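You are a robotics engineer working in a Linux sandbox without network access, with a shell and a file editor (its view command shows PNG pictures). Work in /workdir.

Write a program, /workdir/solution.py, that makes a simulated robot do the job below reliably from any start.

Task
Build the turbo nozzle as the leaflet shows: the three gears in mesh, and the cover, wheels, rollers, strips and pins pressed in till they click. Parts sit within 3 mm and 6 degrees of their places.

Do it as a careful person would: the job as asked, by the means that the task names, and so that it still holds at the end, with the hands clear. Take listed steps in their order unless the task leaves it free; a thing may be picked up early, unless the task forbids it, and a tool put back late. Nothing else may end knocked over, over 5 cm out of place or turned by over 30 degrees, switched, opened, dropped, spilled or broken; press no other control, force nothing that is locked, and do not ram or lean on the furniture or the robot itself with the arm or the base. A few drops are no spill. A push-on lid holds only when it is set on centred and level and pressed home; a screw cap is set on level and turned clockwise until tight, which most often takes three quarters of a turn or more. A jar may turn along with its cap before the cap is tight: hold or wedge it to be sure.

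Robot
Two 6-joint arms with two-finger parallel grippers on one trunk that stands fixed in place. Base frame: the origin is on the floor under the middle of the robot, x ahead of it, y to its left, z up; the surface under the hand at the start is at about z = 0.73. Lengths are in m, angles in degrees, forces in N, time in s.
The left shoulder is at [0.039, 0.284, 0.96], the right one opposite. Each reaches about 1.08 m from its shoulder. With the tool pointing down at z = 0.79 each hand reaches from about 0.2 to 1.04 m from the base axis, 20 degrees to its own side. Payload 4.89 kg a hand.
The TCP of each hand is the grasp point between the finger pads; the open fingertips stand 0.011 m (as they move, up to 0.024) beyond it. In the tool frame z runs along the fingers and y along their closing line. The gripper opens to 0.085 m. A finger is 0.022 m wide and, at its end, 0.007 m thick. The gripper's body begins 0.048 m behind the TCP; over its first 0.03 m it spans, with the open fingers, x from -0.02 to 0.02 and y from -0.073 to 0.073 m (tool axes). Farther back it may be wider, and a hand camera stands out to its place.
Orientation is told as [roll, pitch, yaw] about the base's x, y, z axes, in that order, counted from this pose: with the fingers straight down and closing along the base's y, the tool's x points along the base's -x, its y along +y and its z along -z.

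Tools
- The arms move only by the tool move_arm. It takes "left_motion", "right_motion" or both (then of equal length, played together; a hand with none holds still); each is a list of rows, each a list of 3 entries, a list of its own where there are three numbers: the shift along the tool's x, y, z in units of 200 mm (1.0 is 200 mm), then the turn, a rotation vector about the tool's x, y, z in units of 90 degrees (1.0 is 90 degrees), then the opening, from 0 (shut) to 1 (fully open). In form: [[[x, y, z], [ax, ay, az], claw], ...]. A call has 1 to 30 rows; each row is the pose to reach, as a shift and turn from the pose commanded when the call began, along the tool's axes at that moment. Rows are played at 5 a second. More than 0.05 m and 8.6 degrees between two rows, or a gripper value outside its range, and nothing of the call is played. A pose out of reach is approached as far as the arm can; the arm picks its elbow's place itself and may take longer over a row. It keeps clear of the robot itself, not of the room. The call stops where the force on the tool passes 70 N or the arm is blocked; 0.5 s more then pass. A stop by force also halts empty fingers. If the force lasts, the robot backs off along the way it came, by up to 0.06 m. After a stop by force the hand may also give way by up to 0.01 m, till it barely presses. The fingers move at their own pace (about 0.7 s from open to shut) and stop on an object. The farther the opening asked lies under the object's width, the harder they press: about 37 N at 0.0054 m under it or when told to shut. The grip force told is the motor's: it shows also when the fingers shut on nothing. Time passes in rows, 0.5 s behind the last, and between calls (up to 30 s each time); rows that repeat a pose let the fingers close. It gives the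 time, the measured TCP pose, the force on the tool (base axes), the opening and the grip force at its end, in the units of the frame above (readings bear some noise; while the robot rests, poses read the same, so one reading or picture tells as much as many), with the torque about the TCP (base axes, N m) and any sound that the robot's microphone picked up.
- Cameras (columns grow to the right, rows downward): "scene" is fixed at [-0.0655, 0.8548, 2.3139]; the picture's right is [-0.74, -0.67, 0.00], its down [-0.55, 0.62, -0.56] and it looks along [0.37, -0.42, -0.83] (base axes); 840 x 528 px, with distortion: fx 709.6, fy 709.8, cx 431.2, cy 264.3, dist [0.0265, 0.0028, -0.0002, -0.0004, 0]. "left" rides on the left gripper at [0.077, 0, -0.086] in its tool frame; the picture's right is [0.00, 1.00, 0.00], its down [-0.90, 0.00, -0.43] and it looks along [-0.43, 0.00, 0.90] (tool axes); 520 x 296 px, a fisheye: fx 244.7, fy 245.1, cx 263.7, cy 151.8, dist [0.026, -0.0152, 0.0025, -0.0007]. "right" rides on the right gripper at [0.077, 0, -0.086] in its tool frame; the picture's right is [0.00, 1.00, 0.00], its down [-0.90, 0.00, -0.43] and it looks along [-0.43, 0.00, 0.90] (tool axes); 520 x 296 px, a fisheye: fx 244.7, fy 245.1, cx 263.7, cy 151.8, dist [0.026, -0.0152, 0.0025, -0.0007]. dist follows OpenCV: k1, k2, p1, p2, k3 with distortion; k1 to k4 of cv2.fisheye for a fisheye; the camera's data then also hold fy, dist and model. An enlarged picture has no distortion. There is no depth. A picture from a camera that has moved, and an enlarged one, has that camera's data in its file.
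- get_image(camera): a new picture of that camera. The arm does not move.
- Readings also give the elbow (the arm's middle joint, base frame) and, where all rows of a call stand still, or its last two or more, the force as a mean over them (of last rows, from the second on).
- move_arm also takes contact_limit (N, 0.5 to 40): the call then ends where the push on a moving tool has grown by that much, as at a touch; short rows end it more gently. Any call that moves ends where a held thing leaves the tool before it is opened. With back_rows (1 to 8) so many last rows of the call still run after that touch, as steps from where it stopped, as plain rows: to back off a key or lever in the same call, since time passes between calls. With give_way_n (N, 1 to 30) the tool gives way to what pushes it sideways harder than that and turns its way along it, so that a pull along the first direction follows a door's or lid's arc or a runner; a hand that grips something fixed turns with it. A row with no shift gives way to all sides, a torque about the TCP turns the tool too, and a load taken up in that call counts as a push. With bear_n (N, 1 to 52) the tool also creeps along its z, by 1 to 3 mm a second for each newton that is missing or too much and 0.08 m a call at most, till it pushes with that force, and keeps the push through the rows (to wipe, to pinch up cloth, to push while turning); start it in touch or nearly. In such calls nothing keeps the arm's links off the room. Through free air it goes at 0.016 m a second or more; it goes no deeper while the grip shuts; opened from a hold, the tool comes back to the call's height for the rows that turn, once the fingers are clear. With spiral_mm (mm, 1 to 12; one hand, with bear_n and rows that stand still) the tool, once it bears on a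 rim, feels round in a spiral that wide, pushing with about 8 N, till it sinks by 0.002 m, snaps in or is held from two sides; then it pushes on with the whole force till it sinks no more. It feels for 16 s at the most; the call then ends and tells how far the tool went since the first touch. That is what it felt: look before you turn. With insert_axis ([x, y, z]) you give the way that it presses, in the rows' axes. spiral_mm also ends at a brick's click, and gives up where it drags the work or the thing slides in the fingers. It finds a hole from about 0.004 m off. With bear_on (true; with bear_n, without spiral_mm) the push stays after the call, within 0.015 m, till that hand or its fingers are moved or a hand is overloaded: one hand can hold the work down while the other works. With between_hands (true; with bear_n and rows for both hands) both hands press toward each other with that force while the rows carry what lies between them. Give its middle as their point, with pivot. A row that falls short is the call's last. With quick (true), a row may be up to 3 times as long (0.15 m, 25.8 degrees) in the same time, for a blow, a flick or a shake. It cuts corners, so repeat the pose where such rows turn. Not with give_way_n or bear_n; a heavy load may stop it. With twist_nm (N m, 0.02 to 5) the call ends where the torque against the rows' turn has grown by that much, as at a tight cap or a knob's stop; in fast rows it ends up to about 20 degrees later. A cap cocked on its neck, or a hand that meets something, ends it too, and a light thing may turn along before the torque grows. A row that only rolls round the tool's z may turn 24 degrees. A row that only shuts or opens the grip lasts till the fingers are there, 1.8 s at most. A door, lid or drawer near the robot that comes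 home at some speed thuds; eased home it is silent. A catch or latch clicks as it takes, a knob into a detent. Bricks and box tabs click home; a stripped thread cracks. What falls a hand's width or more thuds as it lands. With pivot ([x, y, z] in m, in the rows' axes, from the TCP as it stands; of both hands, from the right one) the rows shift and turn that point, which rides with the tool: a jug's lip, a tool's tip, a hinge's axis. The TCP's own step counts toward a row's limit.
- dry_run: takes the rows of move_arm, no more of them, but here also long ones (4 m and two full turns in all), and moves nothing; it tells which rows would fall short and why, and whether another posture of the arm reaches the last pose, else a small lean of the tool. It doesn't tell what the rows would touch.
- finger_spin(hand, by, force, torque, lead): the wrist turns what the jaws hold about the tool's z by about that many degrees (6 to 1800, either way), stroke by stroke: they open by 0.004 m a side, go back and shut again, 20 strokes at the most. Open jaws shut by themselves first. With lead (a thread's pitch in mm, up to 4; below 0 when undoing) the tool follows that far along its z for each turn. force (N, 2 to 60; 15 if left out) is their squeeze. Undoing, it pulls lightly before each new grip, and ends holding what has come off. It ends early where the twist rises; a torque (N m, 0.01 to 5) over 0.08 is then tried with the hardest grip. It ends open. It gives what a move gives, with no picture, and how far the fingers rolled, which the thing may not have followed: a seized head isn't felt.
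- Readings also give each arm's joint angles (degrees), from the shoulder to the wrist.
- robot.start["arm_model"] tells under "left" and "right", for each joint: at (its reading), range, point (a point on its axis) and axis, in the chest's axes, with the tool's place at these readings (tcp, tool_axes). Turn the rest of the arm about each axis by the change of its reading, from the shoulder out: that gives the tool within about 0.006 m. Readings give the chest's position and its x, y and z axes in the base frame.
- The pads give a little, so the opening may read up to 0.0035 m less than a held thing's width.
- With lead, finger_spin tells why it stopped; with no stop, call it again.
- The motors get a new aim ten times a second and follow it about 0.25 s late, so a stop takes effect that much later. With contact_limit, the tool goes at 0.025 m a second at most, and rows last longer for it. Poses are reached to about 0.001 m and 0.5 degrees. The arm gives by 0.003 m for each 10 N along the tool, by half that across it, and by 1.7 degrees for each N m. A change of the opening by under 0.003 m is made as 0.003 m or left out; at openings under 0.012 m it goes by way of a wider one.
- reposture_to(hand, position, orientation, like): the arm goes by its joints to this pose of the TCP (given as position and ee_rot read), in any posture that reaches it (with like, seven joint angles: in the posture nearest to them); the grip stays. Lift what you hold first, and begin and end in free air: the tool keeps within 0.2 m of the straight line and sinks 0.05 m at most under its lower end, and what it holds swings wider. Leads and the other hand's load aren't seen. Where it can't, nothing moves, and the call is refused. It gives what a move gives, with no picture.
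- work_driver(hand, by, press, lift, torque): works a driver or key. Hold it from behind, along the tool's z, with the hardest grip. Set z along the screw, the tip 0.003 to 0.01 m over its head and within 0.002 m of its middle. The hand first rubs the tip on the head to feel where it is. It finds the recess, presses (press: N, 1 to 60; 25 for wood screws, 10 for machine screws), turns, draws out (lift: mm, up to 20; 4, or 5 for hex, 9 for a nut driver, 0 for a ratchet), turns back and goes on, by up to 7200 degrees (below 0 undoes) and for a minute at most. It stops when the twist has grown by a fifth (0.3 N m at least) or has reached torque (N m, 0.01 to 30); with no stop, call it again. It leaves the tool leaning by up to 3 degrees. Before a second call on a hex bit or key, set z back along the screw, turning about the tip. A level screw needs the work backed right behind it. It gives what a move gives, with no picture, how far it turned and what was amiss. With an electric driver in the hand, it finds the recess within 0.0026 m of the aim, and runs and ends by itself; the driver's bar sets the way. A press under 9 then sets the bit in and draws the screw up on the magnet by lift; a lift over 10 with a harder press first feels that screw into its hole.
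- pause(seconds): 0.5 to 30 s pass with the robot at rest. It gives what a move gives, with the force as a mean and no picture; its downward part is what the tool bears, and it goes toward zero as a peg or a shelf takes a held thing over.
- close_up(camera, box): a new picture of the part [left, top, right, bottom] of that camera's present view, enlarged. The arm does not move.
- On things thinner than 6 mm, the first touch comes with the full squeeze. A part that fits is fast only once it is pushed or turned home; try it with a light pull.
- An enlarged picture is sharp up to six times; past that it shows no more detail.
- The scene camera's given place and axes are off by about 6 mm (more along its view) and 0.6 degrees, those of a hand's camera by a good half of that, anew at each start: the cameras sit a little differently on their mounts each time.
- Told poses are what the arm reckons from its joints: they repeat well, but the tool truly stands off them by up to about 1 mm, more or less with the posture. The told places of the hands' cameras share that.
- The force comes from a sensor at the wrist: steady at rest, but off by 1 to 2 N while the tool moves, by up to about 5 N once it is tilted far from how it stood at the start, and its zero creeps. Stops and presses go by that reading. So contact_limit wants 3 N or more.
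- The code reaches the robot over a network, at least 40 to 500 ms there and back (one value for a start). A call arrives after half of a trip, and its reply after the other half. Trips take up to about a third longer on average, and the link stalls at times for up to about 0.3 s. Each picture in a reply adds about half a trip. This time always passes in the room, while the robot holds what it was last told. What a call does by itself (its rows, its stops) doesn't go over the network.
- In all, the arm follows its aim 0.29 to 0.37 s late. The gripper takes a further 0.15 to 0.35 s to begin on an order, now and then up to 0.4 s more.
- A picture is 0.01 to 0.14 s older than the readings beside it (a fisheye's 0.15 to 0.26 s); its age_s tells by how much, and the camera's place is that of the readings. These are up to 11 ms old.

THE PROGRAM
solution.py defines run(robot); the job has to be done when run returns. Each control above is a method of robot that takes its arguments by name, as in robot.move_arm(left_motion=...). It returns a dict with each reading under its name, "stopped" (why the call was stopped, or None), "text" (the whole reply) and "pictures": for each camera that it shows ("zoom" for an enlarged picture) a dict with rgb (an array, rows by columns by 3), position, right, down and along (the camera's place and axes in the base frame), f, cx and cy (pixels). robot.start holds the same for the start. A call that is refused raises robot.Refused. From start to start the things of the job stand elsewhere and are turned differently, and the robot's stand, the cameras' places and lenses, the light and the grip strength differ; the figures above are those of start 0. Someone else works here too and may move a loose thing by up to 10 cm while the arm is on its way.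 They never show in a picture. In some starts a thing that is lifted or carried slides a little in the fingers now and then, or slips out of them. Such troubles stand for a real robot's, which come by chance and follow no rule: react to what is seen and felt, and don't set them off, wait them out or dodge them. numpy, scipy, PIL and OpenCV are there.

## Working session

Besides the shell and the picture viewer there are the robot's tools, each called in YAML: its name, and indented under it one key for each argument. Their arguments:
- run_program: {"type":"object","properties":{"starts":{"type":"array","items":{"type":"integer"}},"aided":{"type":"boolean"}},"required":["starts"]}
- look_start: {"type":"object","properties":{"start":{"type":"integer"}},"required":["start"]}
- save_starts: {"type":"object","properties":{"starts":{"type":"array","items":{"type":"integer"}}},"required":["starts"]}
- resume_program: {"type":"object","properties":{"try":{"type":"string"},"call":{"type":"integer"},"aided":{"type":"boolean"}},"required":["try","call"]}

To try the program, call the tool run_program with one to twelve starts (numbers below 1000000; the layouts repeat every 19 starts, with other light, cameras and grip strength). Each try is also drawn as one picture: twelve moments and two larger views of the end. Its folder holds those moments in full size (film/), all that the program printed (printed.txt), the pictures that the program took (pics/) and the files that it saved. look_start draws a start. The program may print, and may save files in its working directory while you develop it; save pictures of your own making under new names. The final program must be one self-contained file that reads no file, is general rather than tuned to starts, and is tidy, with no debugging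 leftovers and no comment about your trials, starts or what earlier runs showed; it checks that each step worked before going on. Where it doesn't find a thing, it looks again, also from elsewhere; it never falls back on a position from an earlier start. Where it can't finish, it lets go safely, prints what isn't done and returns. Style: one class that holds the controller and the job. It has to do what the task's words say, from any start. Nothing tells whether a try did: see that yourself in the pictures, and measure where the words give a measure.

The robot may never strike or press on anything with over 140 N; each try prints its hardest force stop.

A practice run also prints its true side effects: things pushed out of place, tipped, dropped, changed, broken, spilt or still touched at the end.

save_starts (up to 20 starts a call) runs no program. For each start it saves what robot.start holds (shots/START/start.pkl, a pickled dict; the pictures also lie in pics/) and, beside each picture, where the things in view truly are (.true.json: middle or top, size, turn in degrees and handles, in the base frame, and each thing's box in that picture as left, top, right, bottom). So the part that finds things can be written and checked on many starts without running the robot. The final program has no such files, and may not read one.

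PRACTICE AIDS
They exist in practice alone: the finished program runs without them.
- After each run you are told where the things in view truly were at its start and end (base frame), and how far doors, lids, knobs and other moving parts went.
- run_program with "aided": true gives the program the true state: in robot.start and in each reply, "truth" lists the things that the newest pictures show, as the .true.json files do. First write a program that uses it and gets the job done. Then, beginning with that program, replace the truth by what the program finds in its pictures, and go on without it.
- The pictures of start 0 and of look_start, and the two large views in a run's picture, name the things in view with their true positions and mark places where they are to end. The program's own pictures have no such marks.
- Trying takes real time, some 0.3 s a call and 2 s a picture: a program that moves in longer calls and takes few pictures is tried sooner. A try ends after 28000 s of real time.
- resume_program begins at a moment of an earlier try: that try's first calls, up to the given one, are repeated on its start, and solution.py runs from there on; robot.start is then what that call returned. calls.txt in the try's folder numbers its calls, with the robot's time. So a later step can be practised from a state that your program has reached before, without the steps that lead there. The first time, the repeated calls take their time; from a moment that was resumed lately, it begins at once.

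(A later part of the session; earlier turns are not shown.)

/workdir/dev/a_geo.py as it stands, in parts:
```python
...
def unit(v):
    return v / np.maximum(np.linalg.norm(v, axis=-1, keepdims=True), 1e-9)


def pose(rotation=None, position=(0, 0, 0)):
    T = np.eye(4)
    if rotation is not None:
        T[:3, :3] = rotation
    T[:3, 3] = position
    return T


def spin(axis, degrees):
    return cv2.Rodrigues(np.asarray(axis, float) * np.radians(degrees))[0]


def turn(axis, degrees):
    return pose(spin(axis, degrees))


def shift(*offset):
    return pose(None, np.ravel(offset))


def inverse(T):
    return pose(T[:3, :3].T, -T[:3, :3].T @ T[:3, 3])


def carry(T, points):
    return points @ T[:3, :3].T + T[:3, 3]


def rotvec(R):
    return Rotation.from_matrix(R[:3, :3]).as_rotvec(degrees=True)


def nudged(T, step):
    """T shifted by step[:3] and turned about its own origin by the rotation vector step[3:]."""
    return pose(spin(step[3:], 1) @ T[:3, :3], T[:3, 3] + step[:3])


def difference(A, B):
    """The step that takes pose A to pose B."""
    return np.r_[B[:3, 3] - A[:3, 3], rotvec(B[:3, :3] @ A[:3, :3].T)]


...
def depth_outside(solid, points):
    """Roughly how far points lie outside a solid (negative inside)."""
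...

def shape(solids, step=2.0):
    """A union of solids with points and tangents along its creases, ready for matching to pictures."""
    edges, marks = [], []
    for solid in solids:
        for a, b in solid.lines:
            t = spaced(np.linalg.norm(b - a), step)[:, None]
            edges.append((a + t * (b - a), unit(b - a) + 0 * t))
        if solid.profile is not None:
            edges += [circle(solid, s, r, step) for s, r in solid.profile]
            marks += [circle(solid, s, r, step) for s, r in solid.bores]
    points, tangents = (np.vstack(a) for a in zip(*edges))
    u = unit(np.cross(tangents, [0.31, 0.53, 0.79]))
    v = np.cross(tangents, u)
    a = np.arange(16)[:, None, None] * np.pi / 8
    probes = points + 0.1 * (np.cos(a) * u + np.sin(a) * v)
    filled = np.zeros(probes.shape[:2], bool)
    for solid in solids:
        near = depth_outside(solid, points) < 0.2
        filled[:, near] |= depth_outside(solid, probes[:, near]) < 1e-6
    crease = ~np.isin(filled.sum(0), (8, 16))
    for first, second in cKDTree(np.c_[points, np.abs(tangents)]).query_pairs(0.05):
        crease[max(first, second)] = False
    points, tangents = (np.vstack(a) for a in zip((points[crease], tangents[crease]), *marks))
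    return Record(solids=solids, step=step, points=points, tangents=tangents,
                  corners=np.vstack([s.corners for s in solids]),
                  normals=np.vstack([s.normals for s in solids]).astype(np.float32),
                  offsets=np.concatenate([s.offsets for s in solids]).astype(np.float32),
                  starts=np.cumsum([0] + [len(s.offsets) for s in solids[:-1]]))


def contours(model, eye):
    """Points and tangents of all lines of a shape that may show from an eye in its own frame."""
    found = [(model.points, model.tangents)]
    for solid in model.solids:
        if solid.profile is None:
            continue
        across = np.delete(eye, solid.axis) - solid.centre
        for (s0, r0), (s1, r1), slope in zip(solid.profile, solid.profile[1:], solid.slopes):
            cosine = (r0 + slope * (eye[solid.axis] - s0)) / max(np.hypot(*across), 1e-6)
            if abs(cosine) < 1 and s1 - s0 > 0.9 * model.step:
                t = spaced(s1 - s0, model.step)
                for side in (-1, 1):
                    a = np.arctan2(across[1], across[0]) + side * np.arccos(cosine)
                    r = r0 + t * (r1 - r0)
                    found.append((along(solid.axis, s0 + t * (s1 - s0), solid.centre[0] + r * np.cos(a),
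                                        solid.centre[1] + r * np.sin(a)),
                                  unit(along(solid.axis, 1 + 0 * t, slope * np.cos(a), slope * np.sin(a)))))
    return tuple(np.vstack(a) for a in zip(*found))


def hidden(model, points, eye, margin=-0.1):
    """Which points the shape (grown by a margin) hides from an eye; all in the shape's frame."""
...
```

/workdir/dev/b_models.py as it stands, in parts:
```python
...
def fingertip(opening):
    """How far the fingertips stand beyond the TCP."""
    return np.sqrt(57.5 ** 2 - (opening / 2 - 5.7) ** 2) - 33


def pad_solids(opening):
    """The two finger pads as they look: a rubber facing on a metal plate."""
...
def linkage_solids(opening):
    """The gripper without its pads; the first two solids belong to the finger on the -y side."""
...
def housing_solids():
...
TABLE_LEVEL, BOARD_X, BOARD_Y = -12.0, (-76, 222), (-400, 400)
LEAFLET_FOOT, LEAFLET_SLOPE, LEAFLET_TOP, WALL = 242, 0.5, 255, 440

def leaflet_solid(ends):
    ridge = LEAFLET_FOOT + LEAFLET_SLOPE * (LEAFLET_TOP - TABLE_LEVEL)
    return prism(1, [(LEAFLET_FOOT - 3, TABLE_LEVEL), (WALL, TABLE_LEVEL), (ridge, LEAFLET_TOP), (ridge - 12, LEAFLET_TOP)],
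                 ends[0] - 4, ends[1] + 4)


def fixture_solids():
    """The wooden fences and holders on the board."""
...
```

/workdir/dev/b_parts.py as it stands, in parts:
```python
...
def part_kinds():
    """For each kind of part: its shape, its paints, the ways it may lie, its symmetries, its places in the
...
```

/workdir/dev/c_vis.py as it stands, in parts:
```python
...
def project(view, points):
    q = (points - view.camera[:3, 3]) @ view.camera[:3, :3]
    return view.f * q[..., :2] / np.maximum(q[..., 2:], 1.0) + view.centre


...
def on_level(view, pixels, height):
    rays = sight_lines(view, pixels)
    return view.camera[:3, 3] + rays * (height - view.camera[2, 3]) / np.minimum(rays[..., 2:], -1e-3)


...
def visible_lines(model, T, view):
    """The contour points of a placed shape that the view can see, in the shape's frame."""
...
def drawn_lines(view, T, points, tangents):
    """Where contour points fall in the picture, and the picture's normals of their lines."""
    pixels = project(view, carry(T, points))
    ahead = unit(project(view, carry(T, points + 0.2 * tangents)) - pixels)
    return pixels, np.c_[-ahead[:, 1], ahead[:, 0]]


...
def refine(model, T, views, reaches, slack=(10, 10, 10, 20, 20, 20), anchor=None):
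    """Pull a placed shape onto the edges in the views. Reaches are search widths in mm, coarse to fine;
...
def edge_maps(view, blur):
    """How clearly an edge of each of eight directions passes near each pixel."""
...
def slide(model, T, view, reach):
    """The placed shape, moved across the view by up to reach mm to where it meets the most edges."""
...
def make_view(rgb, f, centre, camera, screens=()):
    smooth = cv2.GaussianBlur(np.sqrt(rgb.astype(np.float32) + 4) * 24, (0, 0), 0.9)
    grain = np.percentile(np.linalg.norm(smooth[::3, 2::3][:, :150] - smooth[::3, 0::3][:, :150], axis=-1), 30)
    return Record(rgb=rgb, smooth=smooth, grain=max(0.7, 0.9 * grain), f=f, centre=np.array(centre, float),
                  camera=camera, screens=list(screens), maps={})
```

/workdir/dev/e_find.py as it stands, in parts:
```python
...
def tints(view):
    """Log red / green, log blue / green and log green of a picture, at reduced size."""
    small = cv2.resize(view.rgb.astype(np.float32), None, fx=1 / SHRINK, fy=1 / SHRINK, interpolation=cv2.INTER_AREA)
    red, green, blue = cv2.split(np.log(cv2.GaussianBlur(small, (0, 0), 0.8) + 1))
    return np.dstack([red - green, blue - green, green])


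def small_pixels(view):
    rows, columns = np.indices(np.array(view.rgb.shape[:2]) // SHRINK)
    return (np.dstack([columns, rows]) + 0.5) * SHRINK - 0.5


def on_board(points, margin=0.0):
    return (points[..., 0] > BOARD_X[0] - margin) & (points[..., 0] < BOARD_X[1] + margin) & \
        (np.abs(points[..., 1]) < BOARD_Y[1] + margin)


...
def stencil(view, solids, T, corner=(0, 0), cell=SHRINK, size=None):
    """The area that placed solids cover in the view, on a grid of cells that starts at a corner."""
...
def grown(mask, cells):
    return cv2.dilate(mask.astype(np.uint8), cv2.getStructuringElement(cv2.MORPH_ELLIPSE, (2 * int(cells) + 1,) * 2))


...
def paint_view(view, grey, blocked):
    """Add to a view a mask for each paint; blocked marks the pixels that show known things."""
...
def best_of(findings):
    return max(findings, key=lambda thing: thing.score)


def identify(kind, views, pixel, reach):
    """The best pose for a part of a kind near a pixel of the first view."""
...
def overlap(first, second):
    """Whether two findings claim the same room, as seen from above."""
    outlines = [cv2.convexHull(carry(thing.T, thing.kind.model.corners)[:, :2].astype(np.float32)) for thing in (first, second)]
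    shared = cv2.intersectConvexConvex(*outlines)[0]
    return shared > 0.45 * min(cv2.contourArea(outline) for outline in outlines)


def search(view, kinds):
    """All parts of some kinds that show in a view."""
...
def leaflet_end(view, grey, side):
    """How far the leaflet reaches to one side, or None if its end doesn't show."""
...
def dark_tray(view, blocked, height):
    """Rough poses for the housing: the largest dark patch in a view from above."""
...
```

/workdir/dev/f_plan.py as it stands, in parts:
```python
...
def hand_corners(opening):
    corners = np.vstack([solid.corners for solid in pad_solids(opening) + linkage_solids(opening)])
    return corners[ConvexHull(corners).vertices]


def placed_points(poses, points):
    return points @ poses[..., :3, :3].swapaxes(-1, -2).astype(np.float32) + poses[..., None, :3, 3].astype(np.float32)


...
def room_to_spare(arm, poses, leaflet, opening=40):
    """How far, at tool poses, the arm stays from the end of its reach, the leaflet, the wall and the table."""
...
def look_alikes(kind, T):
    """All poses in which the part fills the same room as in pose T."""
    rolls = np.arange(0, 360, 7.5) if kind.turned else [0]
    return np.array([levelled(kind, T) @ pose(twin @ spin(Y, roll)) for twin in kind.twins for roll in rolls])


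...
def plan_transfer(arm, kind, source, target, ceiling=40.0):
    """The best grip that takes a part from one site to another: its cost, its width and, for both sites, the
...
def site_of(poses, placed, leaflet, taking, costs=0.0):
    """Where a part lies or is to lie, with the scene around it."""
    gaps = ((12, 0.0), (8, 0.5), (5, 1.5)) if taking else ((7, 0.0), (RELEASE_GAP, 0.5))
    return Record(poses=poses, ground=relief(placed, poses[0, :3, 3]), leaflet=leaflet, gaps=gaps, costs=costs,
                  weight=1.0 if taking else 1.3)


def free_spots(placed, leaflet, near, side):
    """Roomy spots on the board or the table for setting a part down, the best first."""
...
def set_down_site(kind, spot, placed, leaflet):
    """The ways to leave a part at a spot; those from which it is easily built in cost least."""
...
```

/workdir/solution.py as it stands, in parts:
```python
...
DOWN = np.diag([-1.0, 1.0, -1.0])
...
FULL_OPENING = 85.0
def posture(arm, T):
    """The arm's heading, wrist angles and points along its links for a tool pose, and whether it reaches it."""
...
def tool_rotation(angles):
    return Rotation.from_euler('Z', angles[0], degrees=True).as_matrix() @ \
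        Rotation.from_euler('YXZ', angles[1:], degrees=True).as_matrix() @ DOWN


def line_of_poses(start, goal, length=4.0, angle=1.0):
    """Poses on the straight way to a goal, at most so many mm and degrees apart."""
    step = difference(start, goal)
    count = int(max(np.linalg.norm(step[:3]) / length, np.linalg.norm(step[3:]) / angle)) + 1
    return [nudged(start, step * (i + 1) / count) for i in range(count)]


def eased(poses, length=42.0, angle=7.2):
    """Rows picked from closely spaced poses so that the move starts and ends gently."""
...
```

```bash
cd /workdir; export OMP_NUM_THREADS=1 OPENBLAS_NUM_THREADS=1; python3 - <<'EOF'
s=open('dev/a_geo.py').read()
s=s.replace('''def shape(solids, step=2.0):''','''def screen(solids):
    """A union of solids, as far as needed to tell what it hides."""
    return Record(solids=solids, corners=np.vstack([s.corners for s in solids]),
                  normals=np.vstack([s.normals for s in solids]).astype(np.float32),
                  offsets=np.concatenate([s.offsets for s in solids]).astype(np.float32),
                  starts=np.cumsum([0] + [len(s.offsets) for s in solids[:-1]]))


def shape(solids, step=2.0):''')
a=s.index("    return Record(solids=solids, step=step"); b=s.index("def contours")
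s=s[:a]+"    return Record(step=step, points=points, tangents=tangents, **vars(screen(solids)))\n\n\n"+s[b:]
open('dev/a_geo.py','w').write(s)
s=open('dev/b_parts.py').read()
s+='''

KINDS = {kind.name: kind for kind in part_kinds()}
HOUSING, FIXTURES = shape(housing_solids()), screen(fixture_solids())
'''
open('dev/b_parts.py','w').write(s)
s=open('dev/c_vis.py').read()
s+='''

def camera_offset(views):
    """From pictures of the fingertips, in the tool's frame: the pose in which the pads appear, and how well they fit."""
    ticks = np.arange(-11, 11.1, 0.6, dtype=np.float32)
    offsets = np.stack(np.meshgrid(ticks, ticks, ticks), -1).reshape(-1, 3)
    pads = [shape(pad_solids(view.opening), 1.0) for view in views]
    view = views[len(views) // 2]
    points, tangents = (a[::4] for a in visible_lines(pads[len(views) // 2], np.eye(4), view))
    normals = drawn_lines(view, np.eye(4), points, tangents)[1]
    bins = np.rint(np.arctan2(normals[:, 1], normals[:, 0]) * 8 / np.pi).astype(int) % 8
    scores = 0
    for point, direction in zip(points, bins):
        pixels = np.clip(np.rint(project(view, point + offsets)).astype(int), 0, np.array(view.rgb.shape[1::-1]) - 1)
        scores = scores + edge_maps(view, 2.5)[direction, pixels[:, 1], pixels[:, 0]]
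    T = shift(offsets[np.argmax(scores)])
    fits = [refine(pad, T, [view], (0.6, 0.4, 0.3, 0.3), (5, 5, 5, 0.4, 0.4, 0.4)) for pad, view in zip(pads, views)]
    weight = np.diag([0, 0, 0, 1, 1, 1]) / 0.3 ** 2 + sum(fit.weight for fit in fits)
    pull = sum(fit.weight @ difference(T, fit.T) for fit in fits)
    return nudged(T, np.linalg.solve(weight + 1e-6 * np.eye(6), pull)), min(fit.share for fit in fits)
'''
open('dev/c_vis.py','w').write(s)
EOF
cat > dev/g_ctl.py <<'EOF'


# ---------------------------------------------------------------- the controller and the job

SAFE_LEVEL, WORK_AREA = 66.0, (620, 0, 742)
GIVE = np.diag([0.15, 0.15, 0.3])
RIVALS = {'bearing block': 'idler gear', 'idler gear': 'bearing block', 'bristle strip': 'wheel', 'wheel': 'bristle strip'}


class NozzleBuilder:
    """Builds the turbo nozzle. Poses are kept in the housing's frame, which each arm finds with its own camera."""

    def __init__(self, robot):
        self.robot, self.state = robot, robot.start
        chest = 1000 * np.array(robot.start['chest position'])
        self.arms = []
        for name, side in (('left', 1), ('right', -1)):
            lens = robot.start['pictures'][name]
            arm = Record(name=name, side=side, base=chest + 1000 * np.array(robot.start['arm_model'][name]['point'][0]),
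                         lens=Record(f=lens['f'], centre=np.array([lens['cx'], lens['cy']]), size=lens['rgb'].shape[1::-1]),
                         frame=shift(WORK_AREA), fix=np.eye(4), grey=np.zeros(2), opening=FULL_OPENING, held=None,
                         parked=False)
            arm.mount = inverse(self.tool(arm)) @ self.told_camera(arm, lens)
            self.arms.append(arm)
        self.leaflet = leaflet_solid((-300, 300))
        self.loose, self.built = [], []

    # ------------------------------------------------------------ moving

    def tool(self, arm):
        R = Rotation.from_euler('xyz', self.state[arm.name + '_ee_rot'], degrees=True).as_matrix() @ DOWN
        return inverse(arm.frame) @ pose(R, 1000 * np.array(self.state[arm.name + '_position']))

    def width(self, arm):
        return 1000 * self.state[arm.name + '_gripper_width']

    def force(self, arm):
        return np.array(self.state.get(arm.name + '_mean force', self.state[arm.name + '_contact_force']))

    def play(self, arm, poses, **options):
        """Move through poses; False if something stopped the arm."""
        for first in range(0, len(poses), 28):
            back = inverse(self.tool(arm))
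            rows = [[((back @ T)[:3, 3] / 200).tolist(), (rotvec(back @ T) / 90).tolist(), arm.opening / FULL_OPENING]
                    for T in poses[first:first + 28]]
            self.state = self.robot.move_arm(**{arm.name + '_motion': rows}, **options)
            self.log_move(arm, poses[first:first + 28][-1], options)  #dbg
            if self.state['stopped']:
                return False
        return True

    def glide(self, arm, goal, step=10.0, **options):
        """A straight move in rows of at most so many mm."""
        return self.play(arm, line_of_poses(self.tool(arm), goal, step, 4.0) + [goal], **options)

    def settle(self, arm, goal):
        """Take out what is left of the way to a pose."""
        for _ in range(3):
            error = np.abs(difference(self.tool(arm), goal))
            if error[:3].max() < 0.25 and error[3:].max() < 0.25 or not self.glide(arm, goal, 3.0):
                break

    def set_jaws(self, arm, opening):
        arm.opening = float(np.clip(opening, 0, FULL_OPENING))
        self.play(arm, [self.tool(arm)] * 3)

    def raised(self, arm, T):
        """A tool pose, lifted if need be so that the hand and its load pass over everything on the table."""
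        points = hand_corners(round(max(arm.opening, arm.held.width if arm.held else 0)))
        if arm.held:
            points = np.vstack([points, carry(inverse(arm.held.grip), arm.held.kind.model.corners)])
        return shift(0, 0, max(0.0, SAFE_LEVEL - carry(T, points)[:, 2].min())) @ T

    def route(self, arm, start, goal):
        """Closely spaced poses that lead from over one pose to over another, clear of the leaflet."""
        first, last = (posture(arm, arm.frame @ T).angles for T in (start, goal))
        ends = [self.raised(arm, T)[:3, 3] for T in (start, goal)]
        options = []
        for limit, rise in ((np.inf, 0), (150, 0), (60, 0), (150, 100), (0, 60)):
            stops = np.array([ends[0]] + [(min(end[0], limit), end[1], end[2] + rise) for end in ends] + [ends[1]])
            covered = np.r_[0, np.cumsum(np.linalg.norm(np.diff(stops, axis=0), axis=1) + 1e-3)]
            path = []
            for t in np.linspace(0, 1, int(max(np.abs(last - first).sum() / 1.2, covered[-1] / 6)) + 3):
                R = arm.frame[:3, :3].T @ tool_rotation(first + t * (last - first))
                path.append(self.raised(arm, pose(R, [np.interp(t * covered[-1], covered, c) for c in stops.T])))
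            room = room_to_spare(arm, np.array(path), self.leaflet)
            if arm.held:
                load = placed_points(np.array(path) @ inverse(arm.held.grip), arm.held.kind.model.corners[::4])
                room = np.minimum(room, depth_outside(self.leaflet, load).min(-1) - 5)
            if room.min() >= min(0, room[0], room[-1]) - 1:
                return path
            options.append((room.min(), path))
        return max(options, key=lambda option: option[0])[1]

    def travel(self, arm, goal):
        """Go up, across and, by feel, down to a pose."""
        for other in self.arms:
            if other is not arm and not other.parked:
                self.park(other)
        arm.parked = False
        return self.cross(arm, goal)

    def cross(self, arm, goal):
        start = self.tool(arm)
        path = self.route(arm, start, goal)
        rise = eased([start] + line_of_poses(start, path[0], 1.0), 25) if path[0][2, 3] > start[2, 3] + 2 else []
        if not self.play(arm, rise + eased(path) + [path[-1]]):
            return False
        return path[-1][2, 3] < goal[2, 3] + 1 or self.glide(arm, goal, 5.0, contact_limit=6)

    def park(self, arm):
        self.cross(arm, inverse(arm.frame) @ pose(DOWN, (430, arm.side * 480, 1080)))
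        arm.parked = True

    # ------------------------------------------------------------ looking

    @staticmethod
    def told_camera(arm, picture):
        u, _, vt = np.linalg.svd(np.array([picture['right'], picture['down'], picture['along']], float).T)
        return inverse(arm.frame) @ pose(u @ vt, 1000 * np.array(picture['position']))

    def shoot(self, arm, target, radius):
        """An enlarged picture of what lies within a radius of a point."""
        tool = self.tool(arm)
        q = carry(inverse(tool @ arm.mount), np.array(target, float))
        half = np.clip(arm.lens.f * np.arctan(radius / np.linalg.norm(q)), 43, min(arm.lens.size) / 2 - 1)
        middle = arm.lens.centre + arm.lens.f * unit(q[:2]) * np.arctan2(np.hypot(*q[:2]), q[2])
        middle = np.clip(middle, half, np.array(arm.lens.size) - half)
        box_ = [int(v) for v in np.r_[middle - half, middle + half]]
        picture = self.robot.close_up(camera=arm.name, box=box_)['pictures']['zoom']
        opening = round(arm.held.width if arm.held else self.width(arm))
        hand = screen(pad_solids(opening) + linkage_solids(opening)[:4])
        camera = tool @ arm.fix @ inverse(tool) @ self.told_camera(arm, picture)
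        view = make_view(picture['rgb'], picture['f'], (picture['cx'], picture['cy']), camera, [(hand, tool, 0.5)])
        view.tool, view.opening = tool, self.width(arm)
        self.log_view(arm, view)  #dbg
        return view

    def painted(self, arm, view):
        """Mark in a view the paints of whatever is not part of the nozzle, the leaflet or the hand."""
        known = [(HOUSING, np.eye(4), 0.0)] + [(thing.kind.model, thing.T, 0.0) for thing in self.built]
        view.screens += known
        pixels = small_pixels(view)
        sheet = hidden(screen([self.leaflet]), on_level(view, pixels[1::3, 1::3], TABLE_LEVEL).reshape(-1, 3), view.camera[:3, 3])
        blocked = cv2.resize(sheet.reshape(pixels[1::3, 1::3].shape[:2]).astype(np.uint8), pixels.shape[1::-1],
                             interpolation=cv2.INTER_NEAREST)
        for model, T, _ in view.screens:
            blocked |= stencil(view, model.solids, T)
        return paint_view(view, arm.grey, grown(blocked, 2) > 0)

    def viewpoints(self, arm, target, distance, slants, offsets=(0,)):
        """Tool poses, side by side, from which the camera sees a point; empty if the arm can't get there."""
        for heading in (0, -arm.side * 30, arm.side * 30):
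            for slant in slants:
                R = spin(Z, heading) @ spin(Y, 12 - slant) @ DOWN
                T = pose(R, np.array(target) - distance * R @ spin(Y, -12) @ Z - R @ arm.mount[:3, 3])
                poses = np.array([self.raised(arm, T @ shift(0, offset, 0)) for offset in offsets])
                if room_to_spare(arm, poses, self.leaflet).min() > 0:
                    return list(poses)
        return []

    def look(self, arm, target, distance, radius, slants, offsets=(0,)):
        views = []
        for T in self.viewpoints(arm, target, distance, slants, offsets):
            self.travel(arm, T)
            views.append(self.shoot(arm, target, radius))
        return views

    def calibrate(self, arm):
        """Find how the camera truly sits on the hand, from pictures of the fingertips."""
        for spot in ((-20, 400), (60, 300), (120, 480)):
            for T in self.viewpoints(arm, (spot[0], arm.side * spot[1], 0), 440, (0, 10, 20, 30)):
                self.travel(arm, T)
            views = []
            for opening, radius in ((25, 34), (50, 45), (85, 62)):
                self.set_jaws(arm, opening)
                view = self.shoot(arm, self.tool(arm)[:3, 3], radius)
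                view.camera = inverse(view.tool) @ view.camera
                view.screens = [(screen(linkage_solids(opening)), np.eye(4), 0.0)]
                views.append(view)
            T, share = camera_offset(views)
            self.log('pads', arm.name, difference(np.eye(4), T), share)  #dbg
            if share > 0.55:
                arm.fix, arm.mount = inverse(T), inverse(T) @ arm.mount
                return True
        return False

    def find_housing(self, arm):
        """Set the arm's frame on the housing and learn the board's grey."""
        for spot in ((30, 0, 0), (30, 200, 0), (30, -200, 0), (-100, 0, 0), (160, 0, 0)):
            for top in self.look(arm, spot, 470, 260, (0, 10, 20)):
                fingers = grown(stencil(top, top.screens[0][0].solids, top.tool), 3) > 0
                fits = [refine(HOUSING, slide(HOUSING, T, top, 25), [top], (5, 3, 2, 1), (10, 10, 3, 0.3, 0.3, 10))
                        for T in dark_tray(top, fingers, 0.0)]
                rough = max(fits, key=lambda fit: fit.share, default=None)
                if rough is None or rough.share < 0.35:
                    continue
                views = self.look(arm, carry(rough.T, np.array([20.0, 0, 20])), 260, 100, (10, 20, 30), (-60, 60))
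                fit = refine(HOUSING, rough.T, views + [top], (3, 2, 1, 0.6, 0.4))
                self.log('housing', arm.name, difference(np.eye(4), arm.frame @ fit.T), fit.share)  #dbg
                if views and fit.share > 0.4:
                    T = pose(spin(Z, rotvec(fit.T)[2]), fit.T[:3, 3])
                    floor = carry(inverse(T), on_level(top, small_pixels(top), T[2, 3]))
                    bare = on_board(floor, -8) & ((np.abs(floor[..., 1]) > 160) | (floor[..., 0] > 115)) & ~fingers
                    arm.grey, arm.frame = np.median(tints(top)[bare], 0)[:2], arm.frame @ T
                    return True
        return False

    def scan(self, arm, spot, kinds, find_leaflet=False):
        """Look for loose parts of some kinds around a spot."""
        for view in self.look(arm, (*spot, 0), 460, 178, (0, 10, 20, 30, 40) if spot[0] < 100 else (15, 25, 35, 45)):
            end = leaflet_end(view, arm.grey, arm.side) if find_leaflet else None
            if end is not None:
                self.leaflet = leaflet_solid(sorted((end, end - arm.side * LEAFLET_WIDTH)))
            self.note(search(self.painted(arm, view), kinds))

    def note(self, findings):
        """Merge findings into the list of loose parts; of two in one place the better stays."""
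        kept = []
        for thing in sorted(self.loose + findings, key=lambda thing: -thing.score - thing.close):
            if not any(overlap(thing, other) and not (thing.close and other.close) for other in kept):
                kept.append(thing)
        self.loose = kept

    def survey(self, arm, kinds):
        for x, y in ((200, 130), (200, 400), (-70, 400), (-70, 130)):
            self.scan(arm, (x, arm.side * y), kinds, find_leaflet=(x, y) == (200, 130))

    def wanted(self, kind):
        """The likeliest loose parts of a kind, as many as are still to be built in."""
        count = len(kind.places) - sum(thing.kind is kind for thing in self.built)
        return sorted((thing for thing in self.loose if thing.kind is kind), key=lambda thing: -thing.score)[:count]

    def forget(self, thing):
        self.loose = [other for other in self.loose if other is not thing]

    def arm_for(self, point):
        return self.arms[0] if point[1] > 0 else self.arms[1]

    def inspect(self, arm, thing):
        """Look closely from two sides where a part is thought to be; what is truly there takes its place in the list."""
        kind, middle = thing.kind, carry(thing.T, thing.kind.middle)
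        distance = 200 + 1.2 * max(0, kind.radius - 30)
        views = self.look(arm, middle, distance, max(55, kind.radius + 25), (12, 22, 32), (-0.27 * distance, 0.27 * distance))
        self.forget(thing)
        if not views:
            return None
        views = [self.painted(arm, view) for view in views]
        found = identify(kind, views, project(views[0], middle), 12 + kind.radius / 6)
        if found.score < SURE and kind.name in RIVALS:
            found = best_of([found, identify(KINDS[RIVALS[kind.name]], views, project(views[0], middle), 15)])
        self.log('inspect', kind.name, '->', found.kind.name, found.T[:3, 3], found.T[2, :3], found.score, found.share, found.paint, found.gap)  #dbg
        self.log_fit(views[0], [(found.kind.model, found.T)], 'inspect')  #dbg
        if found.score < LIKELY:
            return None
        self.note([found])
        return found

    # ------------------------------------------------------------ handling

    def scene(self, without=None):
        """Everything that the hand has to keep clear of."""
        placed = [(HOUSING.solids, np.eye(4), 0.0), (FIXTURES.solids, np.eye(4), 0.2)]
        placed += [(thing.kind.model.solids, thing.T, 0.0) for thing in self.built]
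        for kind in KINDS.values():
            placed += [(kind.model.solids, thing.T, 0.3 if thing.close else 1.5) for thing in self.wanted(kind) if thing is not without]
        return placed

    def plan(self, arm, thing, place):
        """How to take a part to its place or, if no grip suits both ends, to a spot where it can be taken anew."""
        kind, placed = thing.kind, self.scene(thing)
        source = site_of(look_alikes(kind, thing.T), placed, self.leaflet, True)
        plan = plan_transfer(arm, kind, source, site_of(look_alikes(kind, place), placed, self.leaflet, False), 13)
        if plan:
            plan.final = True
            return plan
        for spot in free_spots(placed, self.leaflet, thing.T[:3, 3], arm.side):
            plan = plan_transfer(arm, kind, source, set_down_site(kind, spot, placed, self.leaflet))
            if plan:
                plan.final = False
                return plan
        return None

    def pick(self, arm, thing, plan):
        """Take a part as planned, after a last look at it from just before the grip."""
        kind = thing.kind
        arm.opening = plan.take.opening
        if not self.travel(arm, plan.take.tool @ shift(0, 0, -HOVER)):
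            return False
        view = self.shoot(arm, carry(plan.take.part, kind.middle), min(kind.radius + 15, 75))
        view.screens.append((HOUSING, np.eye(4), 0.0))
        fit = refine(kind.model, plan.take.part, [view], (2.5, 1.5, 0.8, 0.5), (1.0, 1.0, 0.5, 1.5, 1.5, 2.0))
        self.log('before grip', difference(plan.take.part, fit.T), fit.share, fit.total)  #dbg
        self.log_fit(view, [(kind.model, fit.T)], 'pregrip')  #dbg
        if fit.share < 0.3:
            return False
        goal = fit.T @ plan.grip
        self.settle(arm, goal @ shift(0, 0, -HOVER))
        if not self.glide(arm, goal, 2.5, contact_limit=5):
            self.glide(arm, goal @ shift(0, 0, -HOVER))
            return False
        self.settle(arm, goal)
        self.set_jaws(arm, 0)
        self.log('gripped', plan.width, self.width(arm), self.state[arm.name + '_grasp_force'], self.force(arm))  #dbg
        arm.held = Record(kind=kind, grip=plan.grip, width=plan.width)
        if not self.holding(arm):
            self.let_go(arm, plan.take.opening)
            return False
        self.forget(thing)
        self.glide(arm, shift(0, 0, 20) @ self.tool(arm), 4.0)
        return self.holding(arm)

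    def holding(self, arm):
        return arm.held is not None and -5.0 < self.width(arm) - arm.held.width < 2.0 and self.width(arm) > 2.0

    def let_go(self, arm, opening):
        self.set_jaws(arm, opening)
        arm.held = None
        self.glide(arm, self.tool(arm) @ shift(0, 0, -HOVER), 5.0)

    def see_held(self, arm, view):
        """Measure how the part sits between the fingers."""
        held = arm.held
        expected = view.tool @ inverse(held.grip)
        axes = np.kron(np.eye(2), view.tool[:3, :3])
        prior = axes @ np.diag(1 / np.square([1.0, 0.3, 0.5, 1.0, 4.0, 1.0])) @ axes.T
        fit = refine(held.kind.model, expected, [view], (2.0, 1.2, 0.7, 0.4), prior)
        self.log('in hand', axes.T @ difference(expected, fit.T), fit.share, fit.total)  #dbg
        held.grip = inverse(fit.T) @ view.tool
        return fit

    def insert(self, arm, plan):
        kind = arm.held.kind
        if not self.travel(arm, shift(0, 0, HOVER) @ plan.put.tool):
            return False
        view = self.shoot(arm, carry(plan.put.part, kind.middle) + 0.5 * HOVER * Z, np.clip(kind.radius + 25, 50, 90))
        fit = self.see_held(arm, view)
        view.screens += [(kind.model, fit.T, 1.0)] + [(thing.kind.model, thing.T, 1.0) for thing in self.built]
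        spot = shift(plan.put.part[:3, 3])
        frame = refine(HOUSING, np.eye(4), [view], (2.0, 1.2, 0.7, 0.4), (1.5, 1.5, 0.6, 0.1, 0.1, 0.3))
        self.log('housing here', difference(spot, frame.T @ spot), frame.share, frame.total)  #dbg
        self.log_fit(view, [(HOUSING, frame.T), (kind.model, fit.T)], 'align')  #dbg
        target = frame.T @ plan.put.part
        if kind.turned:
            target = target @ turn(Y, rotvec(inverse(target) @ fit.T)[1])
        goal = target @ arm.held.grip
        self.settle(arm, shift(0, 0, HOVER - 3) @ goal)
        rest = self.force(arm)
        self.glide(arm, shift(0, 0, -2) @ goal, 2.0, contact_limit=5)
        self.log('touch', difference(goal, self.tool(arm)), self.force(arm) - rest, self.state['text'][-150:] if 'ound' in self.state['text'] else '')  #dbg
        if kind.clicks:
            R = goal[:3, :3]
            for i in range(7):
                self.play(arm, [shift(R @ GIVE @ R.T @ (0, 0, -k)) @ self.tool(arm) for k in (2.5, 5, 5, 5)])
                self.log('   push', difference(goal, self.tool(arm)), self.force(arm) - rest, [l for l in self.state['text'].split('\n') if 'ound' in l or 'click' in l])  #dbg
                if 'click' in self.state['text']:
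                    break
        R = goal[:3, :3]
        self.play(arm, [shift(R @ GIVE @ R.T @ (self.force(arm) - rest) * k) @ self.tool(arm) for k in (0.5, 0.9, 0.9)])
        self.log('unloaded', difference(goal, self.tool(arm)), self.force(arm) - rest)  #dbg
        self.let_go(arm, plan.put.opening)
        view = self.shoot(arm, carry(plan.put.part, kind.middle), np.clip(kind.radius + 25, 50, 90))
        view.screens += [(HOUSING, frame.T, 0.0)] + [(thing.kind.model, thing.T, 0.0) for thing in self.built]
        seen = refine(kind.model, target, [view], (3.0, 2.0, 1.2, 0.7, 0.4), (1, 1, 3, 4, 4, 2))
        self.log('seated', difference(target, seen.T), seen.share, seen.total)  #dbg
        self.log_fit(view, [(kind.model, seen.T)], 'seated')  #dbg
        return True

    def set_down(self, arm, plan):
        kind = arm.held.kind
        if not self.travel(arm, shift(0, 0, 15) @ plan.put.tool):
            return False
        view = self.shoot(arm, carry(self.tool(arm) @ inverse(arm.held.grip), kind.middle), min(kind.radius + 15, 75))
        fit = self.see_held(arm, view)
        self.log_fit(view, [(kind.model, fit.T)], 'setdown')  #dbg
        target = plan.put.part
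        if kind.turned:
            target = target @ turn(Y, rotvec(inverse(target) @ fit.T)[1])
        goal = target @ arm.held.grip
        self.settle(arm, shift(0, 0, 10) @ goal)
        rest = self.force(arm)
        self.glide(arm, shift(0, 0, -3) @ goal, 1.0, contact_limit=3)
        self.log('touch', difference(goal, self.tool(arm)), self.force(arm) - rest)  #dbg
        R = goal[:3, :3]
        self.play(arm, [shift(R @ GIVE @ R.T @ (self.force(arm) - rest) * k) @ self.tool(arm) for k in (0.5, 0.9, 0.9)])
        self.let_go(arm, plan.put.opening)
        self.note([Record(kind=kind, T=target, score=2.0, close=True)])
        return True

    def build_in(self, kind, place):
        for attempt in range(5):
            things = self.wanted(kind)
            if not things:
                for arm in self.arms:
                    self.survey(arm, [kind])
                continue
            thing = max(things, key=lambda thing: thing.score)
            arm = self.arm_for(thing.T[:3, 3])
            thing = self.inspect(arm, thing)
            if thing is None or thing.kind is not kind:
                continue
            plan = self.plan(arm, thing, place)
            self.log_plan(plan)  #dbg
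            if plan is None:
                return False
            if not self.pick(arm, thing, plan):
                arm.held = None
                continue
            if not plan.final:
                self.set_down(arm, plan)
            elif self.insert(arm, plan):
                return True
            if arm.held:
                self.let_go(arm, FULL_OPENING)
        return False

    def prepare(self):
        for arm in self.arms[::-1]:
            if not (self.calibrate(arm) and self.find_housing(arm)):
                return False
            self.survey(arm, KINDS.values())
        return True

    def run(self):
        if not self.resumed():  #dbg
          self.prepare()  #dbg
        steps = [(kind, place) for kind in KINDS.values() for place in kind.places]
        for kind, place in steps[len(self.built):]:
            self.checkpoint(kind)  #dbg
            if not self.build_in(kind, place):
                print('Not built in:', kind.name)
            self.built.append(Record(kind=kind, T=place))
        for arm in self.arms:
            self.park(arm)


def run(robot):
    cv2.setNumThreads(1)
    Debug(robot).run(); return  #dbg
    NozzleBuilder(robot).run()
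EOF
cat > dev/h_dbg.py <<'EOF'


import os, pickle, json, time
np.set_printoptions(linewidth=200, suppress=True, precision=2)


class Counting:
    def __init__(self, robot):
        self._robot, self.calls, self.start, self.Refused = robot, 0, robot.start, robot.Refused
    def __getattr__(self, name):
        f = getattr(self._robot, name)
        def call(**kw):
            self.calls += 1
            return f(**kw)
        return call


class Debug(NozzleBuilder):
    def __init__(self, robot):
        robot = Counting(robot); self.t0 = time.time(); self.n = 0; self.was = False
        self.out = open('log.txt', 'w', buffering=1); os.makedirs('v', exist_ok=True)
        if RESUME:
            self.robot, self.state = robot, robot.start
            d = pickle.load(open(RESUME, 'rb')); robot.calls = d.pop('calls'); self.state = {**d.pop('state'), **robot.start}
            self.__dict__.update(d); self.was = True
            for t in self.loose + self.built: t.kind = KINDS[t.kind.name]
        else:
            super().__init__(robot)
    def resumed(self): return self.was
    def checkpoint(self, kind):
        d = {k: v for k, v in self.__dict__.items() if k not in ('robot', 'out', 't0', 'n', 'was')}; d['calls'] = self.robot.calls
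        pickle.dump(d, open('state%02d.pkl' % len(self.built), 'wb'))
        self.log('=== step', len(self.built), kind.name, 'call', self.robot.calls, 'real %.0f cpu %.0f' % (time.time() - self.t0, time.process_time()))
    def log(self, *a):
        print('%5.0f' % self.state['time'], *['%.2f' % v if isinstance(v, (float, np.floating)) else v for v in a], file=self.out)
    def log_move(self, arm, goal, options):
        if self.state['stopped']: self.log('      stopped:', self.state['stopped'][:110], options, difference(goal, self.tool(arm)))
        elif np.abs(difference(goal, self.tool(arm))).max() > 4 and abs(self.force(arm)[2]) < 6: self.log('      short', difference(goal, self.tool(arm)))
        for l in self.state['text'].split('\n'):
            if 'sound' in l.lower() or 'heard' in l.lower(): self.log('      ', l[:120])
    def log_view(self, arm, view):
        self.n += 1; view.n = self.n
        cv2.imwrite('v/%03d.png' % self.n, view.rgb[:, :, ::-1])
        pickle.dump(dict(f=view.f, centre=view.centre, camera=view.camera, tool=view.tool, opening=view.opening, grey=arm.grey, held=arm.held and (arm.held.kind.name, arm.held.grip, arm.held.width),
                         built=[(t.kind.name, t.T) for t in self.built], leaflet=self.leaflet), open('v/%03d.pkl' % self.n, 'wb'))
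    def log_fit(self, view, items, name):
        im = (255 * (view.rgb[:, :, ::-1] / 255.0) ** 0.65).astype(np.uint8).copy()
        for i, (m, T) in enumerate(items):
            p, t = visible_lines(m, T, view)
            if not len(p): continue
            for a, b in zip(*drawn_lines(view, T, p, t)):
                d = np.array([b[1], -b[0]]) * 1.2
                cv2.line(im, tuple(np.rint((a - d) * 16).astype(int)), tuple(np.rint((a + d) * 16).astype(int)), [(0, 255, 0), (255, 0, 255), (0, 0, 255)][i % 3], 1, cv2.LINE_AA, 4)
        cv2.putText(im, '%d %s' % (view.n, name), (3, 20), 0, 0.7, (0, 255, 255), 2)
        cv2.imwrite('v/%03d_%s.jpg' % (view.n, name), im); self.log('      picture', view.n, name) if False else None
    def log_plan(self, p):
        lean = lambda T: '%3.0f/%2.0f' % (np.degrees(np.arccos(min(1, -T[2, 2]))) * (1 if T[2, 0] >= -1e-3 else -1), np.degrees(np.arcsin(abs(T[2, 1]))))
        self.log('plan', 'NONE' if p is None else '%s %s c%.1f w%.0f %s>%s open %.0f %.0f to %s tip %s' % (p.arm.name, 'final' if p.final else 'VIA', p.cost, p.width, lean(p.take.tool), lean(p.put.tool), p.take.opening, p.put.opening, p.put.part[:3, 3], carry(p.grip, Z * fingertip(p.width))), 'pic', self.n)
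EOF
cat > dev/build.py <<'EOF'
import sys,re
final='final' in sys.argv
src=''.join(open(f'/workdir/dev/{f}.py').read() for f in ('a_geo','b_models','b_parts','c_vis','d_kin','e_find','f_plan','g_ctl'))
if final:
    src=''.join(l for l in src.splitlines(True) if not l.rstrip().endswith('#dbg'))
else:
    res=[a for a in sys.argv[1:] if a.endswith('.pkl')]
    src+=f'\n\nRESUME = {res[0] if res else None!r}\n'+open('/workdir/dev/h_dbg.py').read()
    for a in sys.argv[1:]:
        if a.endswith('.py'): src+='\n\n'+open(a).read()
compile(src,'s','exec'); open('/workdir/solution.py','w').write(src); print(len(src.splitlines()),'lines')
EOF
sed -i 's/^LEAFLET_FOOT, LEAFLET_SLOPE, LEAFLET_TOP, WALL = 242, 0.5, 255, 440/LEAFLET_FOOT, LEAFLET_SLOPE, LEAFLET_TOP, LEAFLET_WIDTH, WALL = 242, 0.5, 255, 420, 440/' dev/b_models.py
python3 dev/build.py; python3 -c "
import time; t=time.time()
import solution; print(time.time()-t)"
```

```text
1607 lines
0.6178665161132812
```

run_program:
  starts: [0]

```text
start 0: the program ran to its end; ended at 1513 s after 795 calls; force stops 0; side effects: none; picture: runs/013_start0/film.png
truly, at the start (base frame, m): white bearing block middle [0.587, 0.433, 0.759], turned -54.0 degrees; white bearing block middle [0.504, 0.358, 0.747], turned -161.0 degrees; brush roll middle [0.925, 0.405, 0.746], turned -78.0 degrees; idler gear middle [0.654, 0.344, 0.755], turned 116.0 degrees; yellow turbine middle [0.69, 0.247, 0.764], turned -90.0 degrees; nozzle sole middle [0.77, -0.195, 0.755], turned -90.0 degrees; large rear wheel middle [0.782, 0.006, 0.753], turned -157.0 degrees; small blue roller middle [0.64, -0.136, 0.751], turned 40.0 degrees; bristle strip middle [0.499, -0.011, 0.743], turned -125.0 degrees; red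 lock pin middle [0.491, -0.165, 0.746], turned 169.0 degrees; large rear wheel middle [0.661, -0.24, 0.753], turned -157.0 degrees; small blue roller middle [0.599, -0.217, 0.751], turned 95.0 degrees; bristle strip middle [0.582, -0.337, 0.748], turned 94.0 degrees; red lock pin middle [0.649, -0.344, 0.751], turned 58.0 degrees; clear turbine cover middle [0.511, 0.261, 0.755], turned 167.0 degrees; nozzle housing middle [0.639, 0.04, 0.763], turned -90.0 degrees
truly, at the end (base frame, m): white bearing block middle [0.593, -0.057, 0.763], turned -91.0 degrees; white bearing block middle [0.593, 0.138, 0.763], turned -90.0 degrees; brush roll middle [0.921, 0.405, 0.746], turned -78.0 degrees; idler gear middle [0.624, 0.007, 0.768], turned 90.0 degrees; yellow turbine middle [0.645, 0.033, 0.768], turned -90.0 degrees; nozzle sole middle [0.593, 0.041, 0.773], turned -90.0 degrees; large rear wheel middle [0.663, 0.128, 0.77], turned -90.0 degrees; small blue roller middle [0.554, 0.121, 0.779], turned 90.0 degrees; bristle strip middle [0.629, 0.132, 0.772], turned 90.0 degrees; red lock pin middle [0.593, -0.081, 0.772], turned -74.0 degrees; large rear wheel middle [0.663, -0.048, 0.77], turned 90.0 degrees; small blue roller middle [0.554, -0.039, 0.779], turned 90.0 degrees; bristle strip middle [0.629, -0.053, 0.774], turned -91.0 degrees; red lock pin middle [0.606, 0.16, 0.771], turned 101.0 degrees; clear turbine cover middle [0.648, 0.041, 0.778], turned -90.0 degrees
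Not built in: brush roll
```

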